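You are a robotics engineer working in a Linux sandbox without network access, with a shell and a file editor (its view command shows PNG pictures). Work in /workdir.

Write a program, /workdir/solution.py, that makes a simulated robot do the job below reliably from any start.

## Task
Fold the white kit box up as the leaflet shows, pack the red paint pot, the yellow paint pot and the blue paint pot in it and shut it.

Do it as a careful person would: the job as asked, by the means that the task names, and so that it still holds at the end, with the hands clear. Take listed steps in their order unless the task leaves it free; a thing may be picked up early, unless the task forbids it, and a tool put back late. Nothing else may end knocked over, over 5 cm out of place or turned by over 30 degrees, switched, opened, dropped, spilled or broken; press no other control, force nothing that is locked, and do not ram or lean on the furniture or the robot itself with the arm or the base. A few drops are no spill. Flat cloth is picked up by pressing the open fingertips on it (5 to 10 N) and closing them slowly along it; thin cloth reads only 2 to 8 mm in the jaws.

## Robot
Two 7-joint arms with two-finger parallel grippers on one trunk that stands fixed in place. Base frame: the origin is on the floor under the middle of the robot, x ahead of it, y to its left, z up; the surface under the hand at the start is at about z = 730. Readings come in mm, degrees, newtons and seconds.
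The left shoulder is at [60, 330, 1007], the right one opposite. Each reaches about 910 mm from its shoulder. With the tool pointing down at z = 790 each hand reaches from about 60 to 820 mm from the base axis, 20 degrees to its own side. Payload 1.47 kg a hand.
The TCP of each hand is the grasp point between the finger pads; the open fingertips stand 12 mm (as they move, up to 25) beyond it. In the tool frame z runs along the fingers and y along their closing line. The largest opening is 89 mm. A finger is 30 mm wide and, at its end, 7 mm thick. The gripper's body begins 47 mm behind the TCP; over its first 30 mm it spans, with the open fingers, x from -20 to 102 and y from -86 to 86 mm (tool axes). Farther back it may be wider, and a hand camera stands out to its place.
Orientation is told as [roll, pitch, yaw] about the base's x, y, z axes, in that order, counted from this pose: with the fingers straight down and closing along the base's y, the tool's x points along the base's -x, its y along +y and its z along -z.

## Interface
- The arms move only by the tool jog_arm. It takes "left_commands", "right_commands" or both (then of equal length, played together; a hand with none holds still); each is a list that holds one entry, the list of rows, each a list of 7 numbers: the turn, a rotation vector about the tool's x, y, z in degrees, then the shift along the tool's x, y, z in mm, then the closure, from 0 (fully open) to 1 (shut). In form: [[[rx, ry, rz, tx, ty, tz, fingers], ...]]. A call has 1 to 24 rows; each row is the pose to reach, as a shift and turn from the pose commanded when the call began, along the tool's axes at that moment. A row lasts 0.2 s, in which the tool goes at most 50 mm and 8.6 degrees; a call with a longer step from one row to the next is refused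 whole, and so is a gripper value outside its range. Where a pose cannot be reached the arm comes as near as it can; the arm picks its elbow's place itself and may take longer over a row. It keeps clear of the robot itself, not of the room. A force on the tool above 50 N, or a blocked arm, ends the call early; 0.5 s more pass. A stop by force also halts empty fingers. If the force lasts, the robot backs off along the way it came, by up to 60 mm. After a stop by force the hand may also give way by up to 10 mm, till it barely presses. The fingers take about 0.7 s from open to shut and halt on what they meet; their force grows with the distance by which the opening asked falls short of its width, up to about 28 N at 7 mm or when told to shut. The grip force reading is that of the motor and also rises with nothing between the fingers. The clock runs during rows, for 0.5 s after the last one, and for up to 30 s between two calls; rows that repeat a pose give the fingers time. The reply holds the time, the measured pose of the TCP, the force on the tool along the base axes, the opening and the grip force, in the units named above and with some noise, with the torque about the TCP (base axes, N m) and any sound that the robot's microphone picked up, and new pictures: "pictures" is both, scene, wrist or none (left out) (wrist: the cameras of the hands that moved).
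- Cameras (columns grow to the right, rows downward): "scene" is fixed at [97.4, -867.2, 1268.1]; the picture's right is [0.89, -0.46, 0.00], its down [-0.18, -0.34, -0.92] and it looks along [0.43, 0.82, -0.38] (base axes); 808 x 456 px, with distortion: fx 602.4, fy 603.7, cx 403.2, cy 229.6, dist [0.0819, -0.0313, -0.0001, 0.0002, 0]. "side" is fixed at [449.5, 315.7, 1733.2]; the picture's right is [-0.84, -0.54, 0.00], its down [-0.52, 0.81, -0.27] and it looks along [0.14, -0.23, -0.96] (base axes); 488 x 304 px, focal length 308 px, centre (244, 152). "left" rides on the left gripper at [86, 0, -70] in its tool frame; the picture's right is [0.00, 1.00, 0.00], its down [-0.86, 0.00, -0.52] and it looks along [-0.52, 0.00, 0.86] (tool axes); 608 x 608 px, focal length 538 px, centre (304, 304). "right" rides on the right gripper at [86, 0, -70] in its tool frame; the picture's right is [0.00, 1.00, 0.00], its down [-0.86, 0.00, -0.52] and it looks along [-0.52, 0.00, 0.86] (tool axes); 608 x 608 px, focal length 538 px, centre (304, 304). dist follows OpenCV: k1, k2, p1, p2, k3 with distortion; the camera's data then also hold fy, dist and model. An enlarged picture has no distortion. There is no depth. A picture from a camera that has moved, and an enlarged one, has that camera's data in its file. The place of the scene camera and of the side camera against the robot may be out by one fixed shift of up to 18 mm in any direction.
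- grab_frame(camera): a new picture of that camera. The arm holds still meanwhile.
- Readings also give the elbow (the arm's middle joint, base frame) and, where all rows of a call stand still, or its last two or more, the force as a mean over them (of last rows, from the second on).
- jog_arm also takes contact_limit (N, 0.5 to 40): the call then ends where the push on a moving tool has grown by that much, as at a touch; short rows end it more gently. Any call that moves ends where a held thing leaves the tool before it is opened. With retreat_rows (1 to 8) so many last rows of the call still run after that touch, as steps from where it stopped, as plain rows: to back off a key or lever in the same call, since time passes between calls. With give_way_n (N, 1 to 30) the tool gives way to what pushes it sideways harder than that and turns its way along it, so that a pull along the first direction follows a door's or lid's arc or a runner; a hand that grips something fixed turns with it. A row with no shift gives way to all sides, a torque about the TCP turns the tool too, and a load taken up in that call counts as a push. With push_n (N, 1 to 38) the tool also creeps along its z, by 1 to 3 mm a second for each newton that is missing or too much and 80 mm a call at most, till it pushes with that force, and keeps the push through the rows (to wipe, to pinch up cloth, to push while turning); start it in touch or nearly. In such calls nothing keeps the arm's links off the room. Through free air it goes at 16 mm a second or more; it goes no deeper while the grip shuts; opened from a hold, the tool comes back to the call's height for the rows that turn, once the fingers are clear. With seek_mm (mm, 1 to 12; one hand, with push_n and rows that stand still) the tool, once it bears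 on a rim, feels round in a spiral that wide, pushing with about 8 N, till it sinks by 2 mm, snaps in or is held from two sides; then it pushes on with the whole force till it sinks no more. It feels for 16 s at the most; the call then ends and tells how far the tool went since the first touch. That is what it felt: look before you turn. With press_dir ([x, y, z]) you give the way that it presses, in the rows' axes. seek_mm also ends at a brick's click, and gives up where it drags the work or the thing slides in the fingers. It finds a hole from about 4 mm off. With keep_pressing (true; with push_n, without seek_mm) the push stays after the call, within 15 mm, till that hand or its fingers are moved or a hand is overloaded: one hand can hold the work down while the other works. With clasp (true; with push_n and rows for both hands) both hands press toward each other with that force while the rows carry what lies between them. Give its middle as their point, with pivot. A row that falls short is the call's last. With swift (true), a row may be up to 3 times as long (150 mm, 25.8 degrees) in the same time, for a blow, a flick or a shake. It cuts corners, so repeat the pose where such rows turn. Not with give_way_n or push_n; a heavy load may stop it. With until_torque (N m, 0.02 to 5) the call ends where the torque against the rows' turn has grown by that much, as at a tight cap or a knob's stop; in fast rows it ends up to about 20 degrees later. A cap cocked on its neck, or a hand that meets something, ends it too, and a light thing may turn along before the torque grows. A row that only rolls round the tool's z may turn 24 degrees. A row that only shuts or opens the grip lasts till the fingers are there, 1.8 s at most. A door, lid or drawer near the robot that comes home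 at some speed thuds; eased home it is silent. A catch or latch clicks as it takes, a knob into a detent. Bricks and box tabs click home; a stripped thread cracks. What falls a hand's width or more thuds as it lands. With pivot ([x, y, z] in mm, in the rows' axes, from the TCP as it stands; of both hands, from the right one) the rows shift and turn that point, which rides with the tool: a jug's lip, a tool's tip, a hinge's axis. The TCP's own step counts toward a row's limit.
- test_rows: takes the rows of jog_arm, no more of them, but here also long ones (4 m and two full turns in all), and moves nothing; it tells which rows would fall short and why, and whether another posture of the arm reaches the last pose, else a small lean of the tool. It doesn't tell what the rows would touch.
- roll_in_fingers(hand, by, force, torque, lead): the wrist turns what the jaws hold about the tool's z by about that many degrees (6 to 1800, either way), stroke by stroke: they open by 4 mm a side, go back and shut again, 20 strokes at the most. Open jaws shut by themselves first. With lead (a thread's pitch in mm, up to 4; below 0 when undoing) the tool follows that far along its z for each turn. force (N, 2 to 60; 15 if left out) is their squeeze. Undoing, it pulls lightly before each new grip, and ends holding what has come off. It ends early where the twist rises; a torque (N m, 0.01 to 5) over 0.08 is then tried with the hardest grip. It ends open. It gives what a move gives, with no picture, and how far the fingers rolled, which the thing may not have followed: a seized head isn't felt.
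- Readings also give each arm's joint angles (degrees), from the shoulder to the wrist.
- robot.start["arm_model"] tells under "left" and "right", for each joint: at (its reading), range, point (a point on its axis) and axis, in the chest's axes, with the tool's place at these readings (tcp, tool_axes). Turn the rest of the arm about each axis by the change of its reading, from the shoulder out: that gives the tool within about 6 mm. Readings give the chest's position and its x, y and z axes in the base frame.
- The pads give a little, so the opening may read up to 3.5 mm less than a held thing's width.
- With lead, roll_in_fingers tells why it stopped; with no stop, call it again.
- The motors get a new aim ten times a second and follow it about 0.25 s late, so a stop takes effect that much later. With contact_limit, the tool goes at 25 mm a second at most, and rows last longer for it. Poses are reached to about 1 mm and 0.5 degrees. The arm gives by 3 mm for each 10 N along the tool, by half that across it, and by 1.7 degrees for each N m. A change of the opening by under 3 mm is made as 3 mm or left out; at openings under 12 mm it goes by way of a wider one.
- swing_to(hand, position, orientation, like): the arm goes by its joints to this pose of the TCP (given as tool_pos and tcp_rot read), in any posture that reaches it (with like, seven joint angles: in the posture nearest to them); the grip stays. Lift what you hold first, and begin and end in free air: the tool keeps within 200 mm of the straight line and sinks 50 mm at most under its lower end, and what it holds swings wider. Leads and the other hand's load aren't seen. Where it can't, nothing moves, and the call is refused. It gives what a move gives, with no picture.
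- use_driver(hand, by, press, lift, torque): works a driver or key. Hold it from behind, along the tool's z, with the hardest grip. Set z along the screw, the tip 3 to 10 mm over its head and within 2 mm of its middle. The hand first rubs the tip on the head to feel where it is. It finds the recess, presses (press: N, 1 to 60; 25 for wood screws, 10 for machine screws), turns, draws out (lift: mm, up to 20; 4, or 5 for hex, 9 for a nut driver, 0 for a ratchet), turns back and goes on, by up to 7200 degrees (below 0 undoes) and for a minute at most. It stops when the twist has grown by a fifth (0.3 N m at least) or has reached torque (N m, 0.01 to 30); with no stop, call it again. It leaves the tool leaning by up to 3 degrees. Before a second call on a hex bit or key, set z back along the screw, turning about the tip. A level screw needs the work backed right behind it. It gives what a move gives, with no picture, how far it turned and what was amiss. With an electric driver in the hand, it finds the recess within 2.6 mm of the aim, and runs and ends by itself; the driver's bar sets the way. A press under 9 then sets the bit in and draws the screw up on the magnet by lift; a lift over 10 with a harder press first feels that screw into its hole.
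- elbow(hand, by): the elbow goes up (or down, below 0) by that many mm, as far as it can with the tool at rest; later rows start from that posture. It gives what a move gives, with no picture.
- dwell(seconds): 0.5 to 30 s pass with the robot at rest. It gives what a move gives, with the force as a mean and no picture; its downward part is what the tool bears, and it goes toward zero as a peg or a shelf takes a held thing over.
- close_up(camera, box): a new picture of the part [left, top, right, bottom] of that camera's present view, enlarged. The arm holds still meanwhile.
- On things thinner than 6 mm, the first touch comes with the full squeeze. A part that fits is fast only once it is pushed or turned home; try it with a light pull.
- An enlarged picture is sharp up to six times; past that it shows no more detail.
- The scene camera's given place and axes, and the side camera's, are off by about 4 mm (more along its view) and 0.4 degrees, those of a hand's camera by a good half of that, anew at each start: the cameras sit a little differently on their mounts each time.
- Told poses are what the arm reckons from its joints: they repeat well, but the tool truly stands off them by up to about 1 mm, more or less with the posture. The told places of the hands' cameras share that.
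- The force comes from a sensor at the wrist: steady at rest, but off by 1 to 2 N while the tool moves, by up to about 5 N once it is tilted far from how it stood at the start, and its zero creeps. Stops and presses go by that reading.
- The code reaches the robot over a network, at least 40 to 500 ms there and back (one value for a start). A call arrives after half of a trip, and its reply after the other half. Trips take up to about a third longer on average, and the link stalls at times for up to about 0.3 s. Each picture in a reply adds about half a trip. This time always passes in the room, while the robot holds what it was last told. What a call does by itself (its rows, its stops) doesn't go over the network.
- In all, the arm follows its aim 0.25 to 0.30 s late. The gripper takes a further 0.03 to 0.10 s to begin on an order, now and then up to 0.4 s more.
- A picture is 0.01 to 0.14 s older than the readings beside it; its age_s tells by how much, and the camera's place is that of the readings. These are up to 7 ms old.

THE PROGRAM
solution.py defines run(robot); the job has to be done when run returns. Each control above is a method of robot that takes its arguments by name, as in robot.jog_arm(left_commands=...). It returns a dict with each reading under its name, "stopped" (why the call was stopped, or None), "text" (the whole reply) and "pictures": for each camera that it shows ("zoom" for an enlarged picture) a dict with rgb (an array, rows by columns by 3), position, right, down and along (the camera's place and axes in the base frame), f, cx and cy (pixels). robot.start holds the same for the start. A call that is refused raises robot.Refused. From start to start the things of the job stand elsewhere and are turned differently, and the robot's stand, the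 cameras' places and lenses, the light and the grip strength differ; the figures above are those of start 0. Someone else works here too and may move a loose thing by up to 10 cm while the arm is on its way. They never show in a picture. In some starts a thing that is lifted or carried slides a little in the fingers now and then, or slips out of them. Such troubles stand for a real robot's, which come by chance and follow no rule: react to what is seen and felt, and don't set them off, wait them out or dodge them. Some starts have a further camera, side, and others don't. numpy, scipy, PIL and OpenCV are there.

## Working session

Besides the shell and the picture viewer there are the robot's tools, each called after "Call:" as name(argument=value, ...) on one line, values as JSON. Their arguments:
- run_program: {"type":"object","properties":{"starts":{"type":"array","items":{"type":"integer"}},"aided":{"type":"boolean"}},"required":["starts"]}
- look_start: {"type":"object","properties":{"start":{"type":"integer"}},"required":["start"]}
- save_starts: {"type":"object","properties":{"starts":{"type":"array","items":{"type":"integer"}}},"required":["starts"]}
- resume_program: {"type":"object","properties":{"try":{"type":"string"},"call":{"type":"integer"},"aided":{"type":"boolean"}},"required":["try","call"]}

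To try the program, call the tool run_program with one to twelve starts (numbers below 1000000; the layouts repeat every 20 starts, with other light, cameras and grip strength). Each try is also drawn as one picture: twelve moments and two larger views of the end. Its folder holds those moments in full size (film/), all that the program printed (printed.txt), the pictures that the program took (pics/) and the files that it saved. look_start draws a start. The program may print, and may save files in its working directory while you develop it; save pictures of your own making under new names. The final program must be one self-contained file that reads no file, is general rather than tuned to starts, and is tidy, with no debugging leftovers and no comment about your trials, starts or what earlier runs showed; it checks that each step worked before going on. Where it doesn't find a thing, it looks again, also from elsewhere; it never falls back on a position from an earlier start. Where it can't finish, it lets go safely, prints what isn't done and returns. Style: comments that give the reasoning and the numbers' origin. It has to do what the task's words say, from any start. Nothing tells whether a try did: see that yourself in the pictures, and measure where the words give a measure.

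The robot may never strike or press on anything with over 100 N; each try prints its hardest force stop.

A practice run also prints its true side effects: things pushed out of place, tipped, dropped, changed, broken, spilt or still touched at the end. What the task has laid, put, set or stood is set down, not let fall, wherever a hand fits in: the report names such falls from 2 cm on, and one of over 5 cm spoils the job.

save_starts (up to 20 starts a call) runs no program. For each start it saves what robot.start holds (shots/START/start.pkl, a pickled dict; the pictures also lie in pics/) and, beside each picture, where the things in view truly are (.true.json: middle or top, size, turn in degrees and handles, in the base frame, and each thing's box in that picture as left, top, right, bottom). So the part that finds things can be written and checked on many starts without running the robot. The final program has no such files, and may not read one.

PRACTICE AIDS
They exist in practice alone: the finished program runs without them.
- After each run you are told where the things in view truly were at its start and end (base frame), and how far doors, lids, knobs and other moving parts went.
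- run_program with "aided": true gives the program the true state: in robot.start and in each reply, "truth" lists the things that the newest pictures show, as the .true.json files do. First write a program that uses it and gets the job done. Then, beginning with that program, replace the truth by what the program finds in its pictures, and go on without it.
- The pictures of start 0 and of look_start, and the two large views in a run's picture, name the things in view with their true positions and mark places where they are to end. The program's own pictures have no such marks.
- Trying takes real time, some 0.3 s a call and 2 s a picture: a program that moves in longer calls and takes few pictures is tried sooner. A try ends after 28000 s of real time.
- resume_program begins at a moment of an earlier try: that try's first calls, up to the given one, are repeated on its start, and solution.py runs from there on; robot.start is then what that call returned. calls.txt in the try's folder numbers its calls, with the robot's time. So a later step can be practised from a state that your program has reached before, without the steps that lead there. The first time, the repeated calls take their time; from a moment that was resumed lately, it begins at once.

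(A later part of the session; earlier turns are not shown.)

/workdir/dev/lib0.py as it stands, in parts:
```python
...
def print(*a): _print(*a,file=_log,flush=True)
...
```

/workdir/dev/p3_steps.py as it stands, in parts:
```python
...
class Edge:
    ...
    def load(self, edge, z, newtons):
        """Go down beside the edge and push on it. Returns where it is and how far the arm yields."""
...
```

```bash
cd /workdir; ls runs/002_start7/pics runs | head -100; cat dev/sum.sh; cat dev/t2.py; cat dev/t3.py; cat dev/off.py; cat dev/mont.py
```

```text
runs:
002_start7
003_start9
004_start9
005_start9
006_start9
007_start13
008_start13
009_start13
010_start13
011_start13
012_start11
013_start11
014_start11
015_start11
015_start13
015_start2
016_start2
017_start13
017_start2
018_start13
018_start2
018_start6
019_start13
019_start2
019_start6
020_start10
020_start2
020_start6
021_start10
021_start2
021_start6
022_start6
023_start6
024_start6
025_start6
026_start6
027_start6
028_start6
029_start6
030_start6
031_start6
032_start6
033_start6
034_start6
035_start10
035_start13
035_start16
035_start3
035_start6
035_start8
036_start13
036_start16
036_start6
036_start8
037_start16
037_start6
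037_start8
038_start0
038_start10
038_start12
038_start13
038_start16
038_start17
038_start3
038_start8

runs/002_start7/pics:
000_left.json
000_left.png
000_right.json
000_right.png
000_scene.json
000_scene.png
000_side.json
000_side.png
001_zoom.json
001_zoom.png
002_zoom.json
002_zoom.png
003_zoom.json
003_zoom.png
004_zoom.json
004_zoom.png
005_zoom.json
005_zoom.png
#!/bin/bash
# sum.sh run-number [tail lines on failure]: one block per start
for d in /workdir/runs/$1_start*; do echo "== $(basename $d)"; grep -E "TROUBLE|FAILED|DONE|NOTE|CLOSE|MISFIT|NONE" $d/log.txt | cut -c1-${3:-150} | tail -${4:-12}; if ! grep -q DONE $d/log.txt; then tail -${2:-8} $d/log.txt | cut -c1-150; else grep -E "LOOK|TRUE" $d/log.txt | tail -2; fi; done; date +%H:%M
from off import *
import sys
V=views(sys.argv[1]); want=[int(a) for a in sys.argv[2].split(',')]
T=[]
for v in V:
    if v['call'] in want:
        p=picture(v); im=p.rgb.astype(np.uint8).copy(); im[p.seen==0]=(im[p.seen==0]*0.6+[60,0,0]).astype(np.uint8)
        cv2.putText(im,f"{v['call']} {v['hand']} {v['who']}",(5,15),0,0.5,(255,255,0),1); T.append(cv2.resize(im,(456,456),interpolation=cv2.INTER_AREA))
save(T,4)
from off import *
import sys,time
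SH={'near side':'NS','far side':'FS','near back ear':'NBE','far back ear':'FBE','near front ear':'NFE','far front ear':'FFE','front wall':'FW','wall top':'WT','inner wall':'IW','back wall':'BW','lid':'LID','near wing':'NW','far wing':'FWG','flap':'LF'}
def unsure(v): return v['bent'] if isinstance(v['bent'],dict) else {k:v['true'][3][k]//20*20+10 for k in v['bent'][::-1]}
def calib(V):
    job=None; P=[]
    S=[v for v in V if v['who'] in('overlook<survey','calibrate<survey')][:6]
    for v in S: p=picture(v,job); job=p.hand.job; P.append(p)
    t=time.time(); b=find_blank(P[:2]); t1=time.time(); T=Box(*S[0]['true'])
    print('blank',b.centre-T.centre,round(b.yaw-T.yaw,2),b.side==T.side,round(t1-t,1),'s')
    b=fit_mounts(P,b); np.set_printoptions(precision=2)
    print('mounts',b.centre-T.centre,round(b.yaw-T.yaw,2),[h.mount for h in job.hands.values()],[round(Clues(p).agreement(b),2) for p in P],round(time.time()-t1,1),'s'); np.set_printoptions(precision=1)
    return job,b
def draw(view,b,txt=''):
    im=view.picture.rgb.astype(np.uint8).copy(); w,n,f=view.match(b,4.0); px=view.picture.project(w@corners(b))
    for p,q in zip(px,f): cv2.circle(im,np.round(p).astype(int).tolist(),1,(0,0,255) if np.linalg.norm(p-q)<2.2 else (255,0,0),-1)
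    cv2.putText(im,txt,(5,15),0,0.5,(255,255,0),1); return im
if __name__=='__main__':
  for run in sys.argv[1].split(','):
    V=views(run); job,b=calib(V); T=[]; want=[int(a) for a in sys.argv[2].split(',')] if len(sys.argv)>2 else None
    for v in V:
        if not v['who'].startswith('look') or (want and v['call'] not in want): continue
        p=picture(v,job); tr=Box(*v['true']); pr=Box(*v['prior']); t=time.time(); f=fit_box(p,pr,unsure(v)); t=time.time()-t
        view=Clues(p)
        if f is None: print(v['call'],'NONE',round(view.agreement(refine([view],tr,list(v['bent']))),2),v['bent'])
        else: print(v['call'],v['hand'][0],f.centre-tr.centre,round(f.yaw-tr.yaw,1),'ag',round(view.agreement(f),2),' '.join(f'{SH[k]} {f.angles[k]:.0f}/{tr.angles[k]:.0f}' for k in v['bent']),f'{t:.1f}s')
        if want: T.append(draw(view,f or tr,str(v['call'])))
    if want: save(T,3)
import pickle,numpy as np,cv2,types
np.set_printoptions(suppress=True,precision=1,linewidth=200)
exec(''.join(open(f'/workdir/dev/{p}.py').read() for p in ('p1_arms','p2_sight','p2b_fit','p3_steps')))
BASE=pickle.load(open('/workdir/shots/0/start.pkl','rb'))
def views(run):
    f=open(f'/workdir/runs/{run}/views.pkl','rb'); out=[]
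    while True:
        try: v=pickle.load(f)
        except EOFError: return out
        out+=v if isinstance(v,list) else [v]
def picture(v,job=None):
    d=dict(v.get('data') or v['pic'])
    if d['rgb'].ndim<3: d['rgb']=cv2.imdecode(d['rgb'],1)
    robot=types.SimpleNamespace(start={**v['reply'],'arm_model':BASE['arm_model'],'chest position':BASE['chest position']},grab_frame=lambda camera:{'pictures':{camera:d}})
    if job is None: job=Job(robot)
    job.robot,job.reply=robot,robot.start
    return Picture(job.hands[v['hand']])
def save(tiles,cols,name='/workdir/dev/v.png'):
    tiles=list(tiles)+[np.zeros_like(tiles[0])]*(-len(tiles)%cols)
    cv2.imwrite(name,np.vstack([np.hstack(tiles[i:i+cols]) for i in range(0,len(tiles),cols)])[...,::-1])
import sys,glob
from PIL import Image, ImageDraw
# usage: mont.py cols width files...
cols=int(sys.argv[1]); W=int(sys.argv[2]); fs=sys.argv[3:]
ims=[Image.open(f).convert('RGB') for f in fs]
ims=[im.resize((W,int(im.size[1]*W/im.size[0])),Image.LANCZOS) for im in ims]
rows=[ims[i:i+cols] for i in range(0,len(ims),cols)]
H=[max(im.size[1] for im in r) for r in rows]
M=Image.new('RGB',(W*cols,sum(H)))
y=0;k=0
for r,h in zip(rows,H):
    for i,im in enumerate(r):
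        M.paste(im,(i*W,y)); ImageDraw.Draw(M).text((i*W+3,y+3),fs[k].split('/')[-1][:-4],fill=(255,255,0)); k+=1
    y+=h
M.save('/workdir/dev/v.png')
```

```bash
cd /workdir; python3 dev/mont.py 3 420 runs/002_start7/pics/00[1-5]_zoom.png; ls runs/038_start0 runs/038_start0/film; cat runs/038_start0/printed.txt | tail -20
```

```text
runs/038_start0:
calls.txt
film
film.png
log.txt
pics
printed.txt
solution.py
state10.pkl
state11.pkl
state12.pkl
state13.pkl
state14.pkl
state15.pkl
state2.pkl
state3.pkl
state4.pkl
state5.pkl
state6.pkl
state7.pkl
state8.pkl
state9.pkl
views.pkl

runs/038_start0/film:
00_0s.png
01_35s.png
02_74s.png
03_112s.png
04_160s.png
05_227s.png
06_290s.png
07_403s.png
08_556s.png
09_686s.png
10_803s.png
11_907s.png
```

View /workdir/dev/v.png

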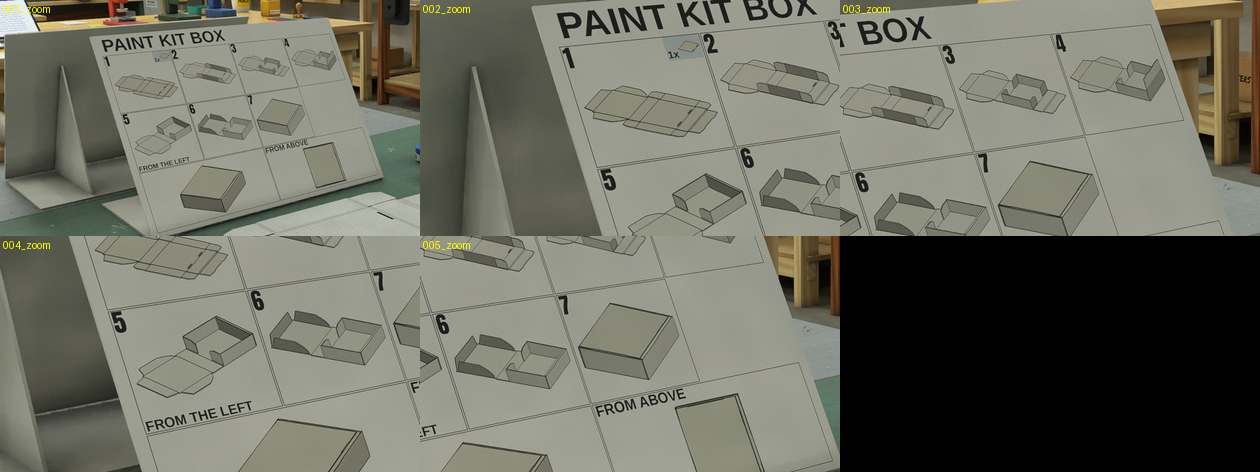

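```bash
cd /workdir; grep -E "LOOK|STEP" runs/038_start0/log.txt | tail -12; tail -45 runs/038_start0/log.txt | cut -c1-140
```

```text
STEP 12 pack the red pot call 316 t 709.3
LOOK 325 (569.0,29.0,0.7) NS=89 FS=89 NBE=91 FBE=92 NFE=90 FFE=90 FW=90 WT=77 IW=102 NW=99 FWG=99 LF=55 err [-0.5 -0.8] 0.1 
STEP 13 pack the yellow pot call 332 t 738.9
LOOK 340 (569.0,29.0,0.7) NS=89 FS=89 NBE=91 FBE=92 NFE=90 FFE=90 FW=90 WT=77 IW=102 NW=99 FWG=99 LF=55 err [-0.5 -0.7] 0.1 
STEP 14 pack the blue pot call 347 t 764.8
LOOK 355 (569.0,29.0,0.8) NS=89 FS=89 NBE=91 FBE=92 NFE=90 FFE=90 FW=90 WT=77 IW=102 NW=99 FWG=99 LF=55 err [-0.5 -0.9] 0.0 
STEP 15 shut the lid call 362 t 788.7
LOOK 365 (569.0,29.0,0.7) NS=89 FS=89 NBE=91 FBE=92 NFE=90 FFE=90 FW=90 WT=77 IW=102 NW=99 FWG=99 LF=55 err [-0.6 -0.8] 0.1 
LOOK 380 (569.0,29.0,1.0) NS=89 FS=89 NBE=91 FBE=92 NFE=90 FFE=90 FW=90 WT=74 IW=105 BW=36 NW=99 FWG=99 LF=54 err [ 0.1 -0.6] -0.3 BW:38 LID:11 MISFIT
LOOK 382 NONE TRUE (569.0,29.0,1.0) NS=89 FS=89 NBE=91 FBE=92 NFE=90 FFE=90 FW=90 WT=74 IW=105 BW=36 LID=12 NW=99 FWG=99 LF=54
LOOK 384 (569.0,29.0,1.0) NS=89 FS=89 NBE=91 FBE=92 NFE=90 FFE=90 FW=90 WT=74 IW=105 BW=36 NW=99 FWG=99 LF=54 err [1.4 2.2] -0.4 FW:88 WT:74 IW:105 BW:45 LID:-1 LF:56 NS:87 NBE:87 NFE:90 NW:100 FS:90 FBE:87 FFE:90 FWG:105 MISFIT
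LOOK 404 (569.0,30.0,0.5) NS=89 FS=89 NBE=90 FBE=90 NFE=90 FFE=90 FW=90 WT=74 IW=105 BW=88 LID=94 NW=99 FWG=99 LF=85 err [-0.6 -0.7] 0.2 BW:47 LID:92 LF:86 MISFIT
 358 r set_down<pack [  0.2 -22.2   9.6] F [-0.5 -0.5  0.5] w 45.6 q [  88   68 -115] 
 359 r set_down<pack [  0.1 -22.1   9.9] F [-0.2 -0.2  0.2] w 57.6 q [  88   68 -115] 
 360 r set_down<pack [  0.6 -21.4  95.3] F [-0.4 -0.1  0.3] w 58.0 q [  86   76 -117] 
 361 r set_down<pack [  0.3 -21.7  95.1] F [-0.4  0.1  0.4] w 88.7 q [  87   75 -117] 
STEP 15 shut the lid call 362 t 788.7
 364 r approach<pinch [-15.6 -82.9  95.8] F [-0.2 -0.1 -0.1] w 31.5 q [130  38 119] 
LOOK 365 (569.0,29.0,0.7) NS=89 FS=89 NBE=91 FBE=92 NFE=90 FFE=90 FW=90 WT=77 IW=102 NW=99 FWG=99 LF=55 err [-0.6 -0.8] 0.1 
 366 r pinch<pinch_front [-15.4 -82.   75.7] F [-0.1 -0.1  0.1] w 31.5 q [129  41 122] 
 367 r pinch<pinch_front [-15.2 -82.4  31.1] F [-0.2 -0.1  0. ] w 31.5 q [128  45 127] 
 368 r pinch<pinch_front [-15.  -82.8  31.3] F [-0.3 -0.5 -0.1] w 9.7 q [128  45 127] 
 369 l raise_lid<shut_lid [ -0.2 364.2 101. ] F [-0.7 -0.6  0.6] w 0.0 q [107  69 -46] 
 370 l raise_lid<shut_lid [ -0.1 364.9  11.2] F [-0.6 -0.8 -0.4] w 0.0 q [107  61 -54] 
 371 r raise_lid<shut_lid [-14.9 -87.6  31.1] F [-0.4  0.2  0.1] w 9.7 q [130  39 138] 
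 372 l raise_lid<shut_lid [  1.3 290.1  37.3] F [-0.3  6.8  1.5] w 0.0 q [114  56 -48] 
 373 r raise_lid<shut_lid [-14.7 -86.4  31.1] F [-0.6 -5.7  1.9] w 9.7 q [128  45 127] 
 374 l raise_lid<shut_lid [ -0.8   8.5 168.7] F [-0.6  0.   1.5] w 0.0 q [112  46 -12] 
 375 l raise_lid<shut_lid [ -0.1 309.7 111.3] F [-0.7 -0.8  0.6] w 0.0 q [112  65 -42] 
 376 l raise_lid<shut_lid [ -0.3 369.7 131. ] F [-0.6 -0.8  0.4] w 0.0 q [106  73 -44] 
 377 r unpinch<raise_lid [-14.7 -83.1  30.8] F [ 0.  -0.2  0.3] w 30.4 q [128  45 127] 
 378 r unpinch<raise_lid [-15.2 -83.2  96.1] F [0.2 0.3 0.2] w 30.4 q [130  38 119] 
 379 l watch<raise_lid [ -0.1 356.2 284.6] F [-1.2 -0.6  0.3] w 88.7 q [  92   96 -124] 
LOOK 380 (569.0,29.0,1.0) NS=89 FS=89 NBE=91 FBE=92 NFE=90 FFE=90 FW=90 WT=74 IW=105 BW=36 NW=99 FWG=99 LF=54 err [ 0.1 -0.6] -0.3 BW:38 LID
 381 r approach<shut_lid [  -0.6 -139.9  110.2] F [0.  0.7 0.4] w 39.1 q [118  40  24] 
LOOK 382 NONE TRUE (569.0,29.0,1.0) NS=89 FS=89 NBE=91 FBE=92 NFE=90 FFE=90 FW=90 WT=74 IW=105 BW=36 LID=12 NW=99 FWG=99 LF=54
 383 l look<approach [ -1.  178.1 451.3] F [-0.9 -0.4  0.3] w 88.7 q [ 82  94 -92] 
LOOK 384 (569.0,29.0,1.0) NS=89 FS=89 NBE=91 FBE=92 NFE=90 FFE=90 FW=90 WT=74 IW=105 BW=36 NW=99 FWG=99 LF=54 err [1.4 2.2] -0.4 FW:88 WT:74
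 385 r shut_lid<placed [   0.2 -104.9   25. ] F [ 0.3 -0.1  0.2] w 39.1 q [115  32  24] 
 386 l shut_lid<placed [ -0.6 344.  108.9] F [-0.6 -0.7  0.4] w 61.9 q [112  61 -39] 
 388 l shut_lid<placed [-0.8 62.  64.9] F [-0.3 -0.3  2. ] w 61.9 q [117  36 -19] 
 389 r shut_lid<placed [  -0.2 -105.4   95. ] F [-0.2  0.2  0. ] w 39.1 q [117  36  27] 
 390 r shut_lid<placed [ -0.8 -98.3  82.9] F [ 0.6 -1.3  0.8] w 39.1 q [117  34  27] 
 391 r shut_lid<placed [ -1.5 -91.6  70.3] F [ 0.2 -1.5  1.1] w 39.1 q [116  32  27] 
 392 r shut_lid<placed [ -1.3 -81.7  65.4] F [ 0.2 -2.5  1.2] w 39.1 q [116  31  27] 
 393 r shut_lid<placed [ -1.5 -84.7  43. ] F [-0.1 -2.6  1. ] w 39.1 q [115  30  26] 
 394 l shut_lid<placed [-1.1 59.7 58.5] F [-2.   1.9  4.5] w 62.3 q [116  34  -1] 
 395 r shut_lid<placed [  -2.  -104.1   42.8] F [-0.3  0.2  0.1] w 39.1 q [116  32  24] 
 396 r shut_lid<placed [  -0.7 -104.3   25.3] F [-0.3  0.1 -0.1] w 39.1 q [115  31  23] 
 397 l shut_lid<placed [-1.5 59.4 48.8] F [ 0.9 -0.1  6.7] w 62.3 q [112  36  16] 
 399 l shut_lid<placed [-3.7 64.6 54.2] F [ 0.  -0.3  0.6] w 61.9 q [113  37  16] 
 400 l shut_lid<placed [ -3.8  64.2 113.4] F [-0.2 -0.2  0. ] w 61.9 q [111  46  18] 
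 401 r shut_lid<placed [  -1.  -144.5   55.8] F [-0.5  0.5  0.1] w 39.1 q [117  37  21] 
 402 r watch<shut_lid [  -1.4 -355.9  283.3] F [0.  0.5 0.3] w 88.7 q [ 97  86 -62] 
 403 l watch<shut_lid [ -0.9 356.  283.8] F [-1.1 -0.7  0.4] w 88.7 q [  92   97 -126] 
LOOK 404 (569.0,30.0,0.5) NS=89 FS=89 NBE=90 FBE=90 NFE=90 FFE=90 FW=90 WT=74 IW=105 BW=88 LID=94 NW=99 FWG=99 LF=85 err [-0.6 -0.7] 0.2 BW:
DONE t 906.4
```

```bash
cd /workdir/dev; python3 t3.py 038_start0 365,380,382,384,404
```

```text
blank [ 3.2 -0.6] -0.42 True 1.1 s
mounts [-0.18  0.7 ] -0.34 [array([ 2.25,  1.01,  2.12,  0.  , -0.12, -0.  ]), array([ 2.53, -1.79,  3.82,  0.01,  0.07,  0.05])] [np.float64(0.92), np.float64(0.91), np.float64(0.92), np.float64(0.38), np.float64(0.92), np.float64(0.93)] 0.8 s
365 l [-0.6 -0.8] 0.1 ag 0.94  0.2s
380 l [ 0.1 -0.6] -0.3 ag 0.82 BW 38/36 LID 11/0 1.2s
382 NONE 0.83 {}
384 NONE 0.51 {}
404 r [-0.6 -0.7] 0.2 ag 0.73 BW 47/88 LID 92/94 LF 86/85 1.5s
```

View /workdir/dev/v.png

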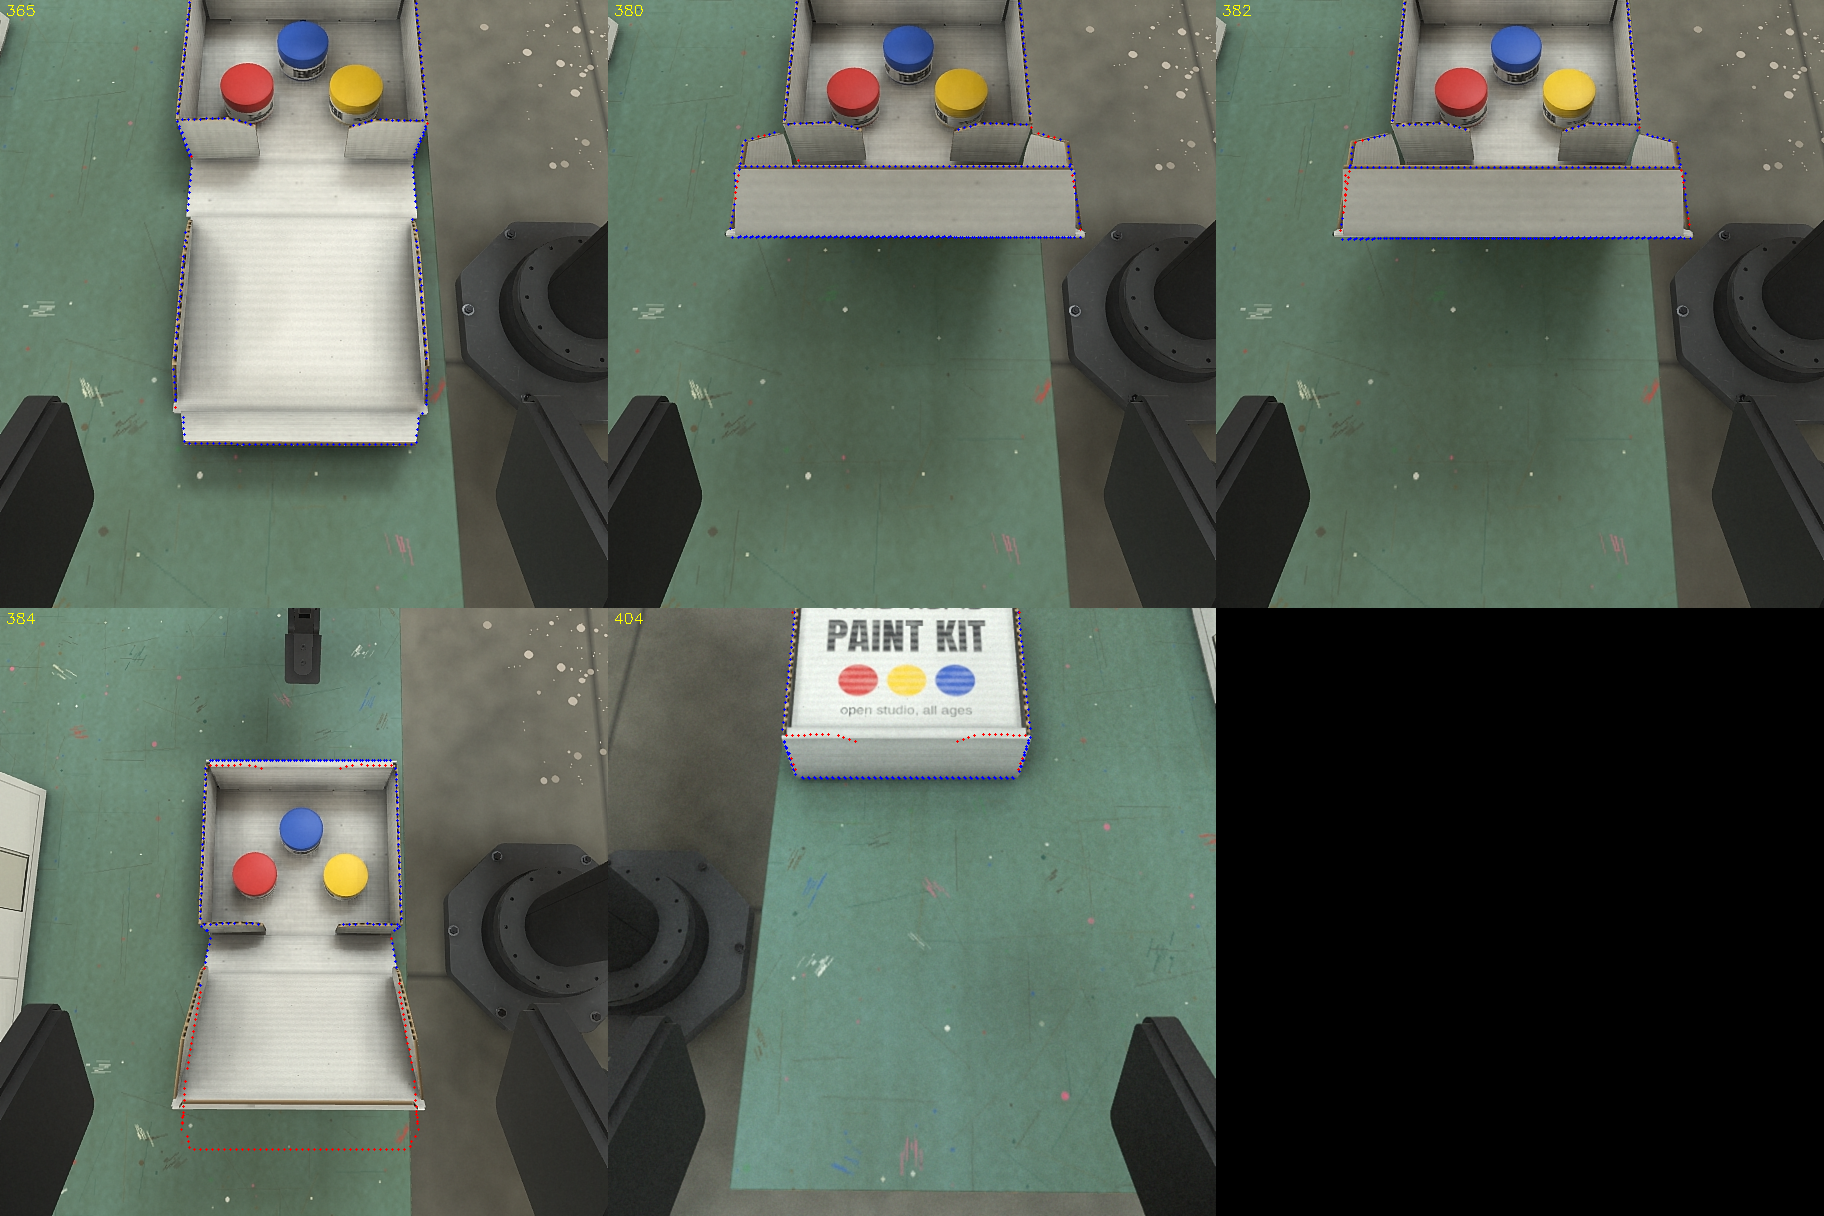

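```bash
cd /workdir; awk '/STEP 8/{f=1} f' runs/038_start16/log.txt | cut -c1-135 | awk 'NR>14' | head -90; grep TABLE runs/038_start16/log.txt | cut -c1-200
```

```text
 197 l square_sides<fold_front [113.1 -39.4  38.3] F [ 0.6 -0.5  0.2] w 0.0 q [114  42  25] 
 198 l square_sides<fold_front [127.  -40.3  93.3] F [-0.3 -0.4 -0.2] w 0.0 q [110  50  22] 
 199 l watch<square_sides [   0.2 -141.8  282.5] F [-0.3  0.  -0.3] w 88.7 q [ 120   84 -121] 
LOOK 200 (464.0,186.0,0.3) NS=86 FS=84 NBE=92 FBE=91 NFE=97 FFE=97 err [ 0.1 -0.3] -0.0 NS:85 FS:84 
 201 l feel_floor<prise_front [   1.1 -174.2   90.5] F [-0.2 -0.2  0.1] w 0.0 q [139  42 -92] 
 202 l feel_floor<prise_front [   0.6 -174.9    8.2] F [ 0.  -0.9  0. ] w 0.0 q [140  30 -76] 
 203 l feel_floor<prise_front [   0.7 -174.9    2.8] F [-3.9  0.4  7.2] w 0.0 q [140  30 -75] 
 204 l feel_floor<prise_front [   0.4 -221.2    7.9] F [-0.2 -0.2 -0.2] w 0.0 q [140  30 -83] 
 205 l load<prise_front [   0.3 -221.3    0.3] F [0.4 0.  0.8] w 0.0 q [139  29 -81] 
 206 l load<prise_front [   0.8 -212.8    0.2] F [-0.3  2.8  1.8] w 0.0 q [140  29 -80] 
 207 l load<prise_front [   0.7 -212.7    0.3] F [-1.6  8.   3.7] w 0.0 q [140  29 -79] 
 208 l prise_front<fold_front [   0.1 -183.1   48.6] F [ 0.4  8.4 10.5] w 0.0 q [141  35 -85] 
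 209 l prise_front<fold_front [   0.9 -226.4   60.5] F [-0.2 -0.3 -0.2] w 0.0 q [139  37 -93] 
 210 l roll_over<fold_front [  35.4 -214.3    6.1] F [-0.2 -0.2  0.2] w 0.0 q [121  49 -41] 
 211 l roll_over<fold_front [  36.  -179.    16.4] F [ 0.2  1.2 -0.5] w 0.0 q [124  47 -39] 
 212 l roll_over<fold_front [ 36.  -70.1  65.5] F [0.4 0.9 3.2] w 40.0 q [132  44 -33] 
 213 l roll_over<fold_front [ 35.5 -75.8  25.1] F [ 1.1 -4.6  0. ] w 25.7 q [134  32  17] 
  NOTE stopped in row 4 (left hand): the held thing left the tool; the commanded pose is now the measured one [0.1, -0.5, 0.9] [1.8, -0
 215 r go<press_tabs_home [-0.3 48.8  4. ] F [ 2.3 -0.9 31.1] w 0.0 q [112  13  -7] 
 216 l press_tabs_home<fold_front [ 35.4 -79.8  29.7] F [ 1.6 -3.4  4. ] w 20.7 q [163 -52  35] 
 217 l press_tabs_home<fold_front [ 35.3 -85.4  28.1] F [1.5 3.7 2.4] w 9.2 q [163 -52  36] 
 218 l press_tabs_home<fold_front [ 35.5 -85.3  27.7] F [ 0.7  3.4 -0.1] w 9.5 q [163 -52  37] 
 219 l press_tabs_home<fold_front [ 35.7 -85.3  22.8] F [-1.2  3.6  9.2] w 9.5 q [162 -53  37] 
 220 l press_tabs_home<fold_front [ 35.2 -85.4  20.5] F [ 1.6  3.1 11.6] w 9.2 q [162 -53  37] 
 221 l press_tabs_home<fold_front [ 34.7 -85.5  19. ] F [ 0.9  3.  23.3] w 9.2 q [162 -52  37] 
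 222 l press_tabs_home<fold_front [ 34.8 -85.7  17.5] F [-0.4  3.7 26.5] w 9.2 q [162 -52  37] 
  NOTE heard: click, click
 223 l press_tabs_home<fold_front [ 34.7 -85.4  16.8] F [ 0.   4.9 34.4] w 9.5 q [162 -52  38] 
 224 l press_tabs_home<fold_front [ 34.2 -85.3  18.7] F [ 1.5  2.2 -0.2] w 9.5 q [162 -52  37] 
 225 l unpinch<press_tabs_home [ 35.1 -83.4  22.4] F [-0.4 -0.3  0. ] w 29.9 q [162 -53  37] 
 226 l unpinch<press_tabs_home [ 34.8 -82.6  87.1] F [0. 0. 0.] w 29.9 q [167 -38  23] 
 227 l watch<fold_front [   0.3 -141.5  281.6] F [-0.4 -0.3 -0.1] w 88.7 q [ 89 -78  73] 
LOOK 228 (464.0,187.0,0.8) NS=89 FS=89 NBE=92 FBE=90 NFE=90 FFE=90 FW=90 WT=80 IW=99 err [-0.6  1.3] -0.2 FW:90 NS:88 FS:89 
 229 r unpress<release [ 0.  52.8 16.3] F [1.9 0.1 0.5] w 0.0 q [113  16  -1] 
 230 r release<fold_front [-0.5 52.7 91.7] F [1.6 0.  0.5] w 0.0 q [114  24   8] 
STEP 9 fold up the lid's flap call 230 t 507.5
 231 r watch<approach [ -0.5 354.9 283.2] F [2.6 0.2 0.8] w 88.7 q [ 129   74 -116] 
  NOTE left hand out of reach, approached as far as the arm can: row 12 (row 12: joint 1, 7 at its end (1 is at the shoulder); short by
 232 l approach<hold [ -1.6 153.3 100.7] F [-0.3 -0.2  0.1] w 7.7 q [102 -38 175] 
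TROUBLE the left hand cannot reach its place
STEP 9 fold up the lid's flap call 232 t 515.7
  NOTE left hand out of reach, approached as far as the arm can: row 1 (row 1: joint 1, 7 at its end (1 is at the shoulder); short by 1
 233 l approach<hold [ -1.6 156.1 100.1] F [-0.2 -0.2 -0.1] w 0.0 q [102 -38 174] 
TROUBLE the left hand cannot reach its place
FAILED fold up the lid's flap
TABLE 351.0 707.0 ((np.float64(466.0), 190.0), (np.float64(466.0), 190.0)) {'red': array([ 506.2, -150.8,  730. ]), 'yellow': array([ 611.7, -135.6,  730. ]), 'blue': array([ 703. , -179.2,  730. ])} 
```

```bash
cd /workdir; python3 - <<'E'
import json,glob
f=sorted(glob.glob('shots/16/pics/*scene*.true.json'))[0]
T=json.load(open(f))
T=T if isinstance(T,list) else T.get('things',T)
for t in T:
    if 'wall top' in t['name'] or t['name']=='white kit box' or 'pot' in t['name'] or 'leaflet' in t['name']: print(t)
E
cat dev/kin.py | head -60
```

```text
{'name': 'white kit box', 'centre': [511.0, 281.0, 731.0], 'size': [193.0, 173.0, 3.0], 'yaw': 168.0, 'tilt': 0, 'foot_top_z': [730.0, 733.0], 'box': [272, 259, 434, 356]}
{'name': 'red paint pot', 'centre': [507.0, -151.0, 744.0], 'size': [46.0, 46.0, 29.0], 'yaw': 13.0, 'tilt': 0, 'foot_top_z': [730.0, 759.0], 'box': [452, 189, 473, 209]}
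{'name': 'yellow paint pot', 'centre': [613.0, -135.0, 744.0], 'size': [46.0, 46.0, 29.0], 'yaw': -135.0, 'tilt': 0, 'foot_top_z': [730.0, 759.0], 'box': [407, 183, 427, 202]}
{'name': 'blue paint pot', 'centre': [705.0, -179.0, 744.0], 'size': [46.0, 46.0, 29.0], 'yaw': -50.0, 'tilt': 0, 'foot_top_z': [730.0, 759.0], 'box': [383, 170, 402, 187]}
{'name': 'white kit box wall top', 'centre': [540.0, 421.0, 731.0], 'moves': 'turns', 'axis': [0.98, -0.21, 0.0], 'pivot': [540.0, 417.0, 731.0], 'now': -0.0, 'shut_open': [90.0, 0.0], 'box': [239, 317, 325, 378]}
import numpy as np,pickle
from scipy.spatial.transform import Rotation as Rot
S=pickle.load(open('/workdir/shots/0/start.pkl','rb'))
def fk(h,q,M=S['arm_model']):
    m=M[h]; R=np.eye(3); t=np.zeros(3); pts=[]; axs=[]
    for i in range(7):
        a=R@np.array(m['axis'][i]); p=R@np.array(m['point'][i])+t
        pts.append(p); axs.append(a)
        Q=Rot.from_rotvec(a/np.linalg.norm(a)*np.radians(q[i]-m['at'][i])).as_matrix()
        R=Q@R; t=Q@(t-p)+p
    o=np.array([0,0,1007.])
    return R@np.array(m['tcp'])+t+o, R@np.array(m['tool_axes']).T, np.array(pts)+o, np.array(axs)
if __name__=='__main__':
    np.set_printoptions(precision=1,suppress=True)
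    for h in ('left','right'):
        p,R,pts,ax=fk(h,np.zeros(7)); print(p,R,pts,ax,sep='\n')
    print(fk('right',[27.1, 27.0, -11.0, 120.2, 8.8, 33.8, -170.2])[0])
```

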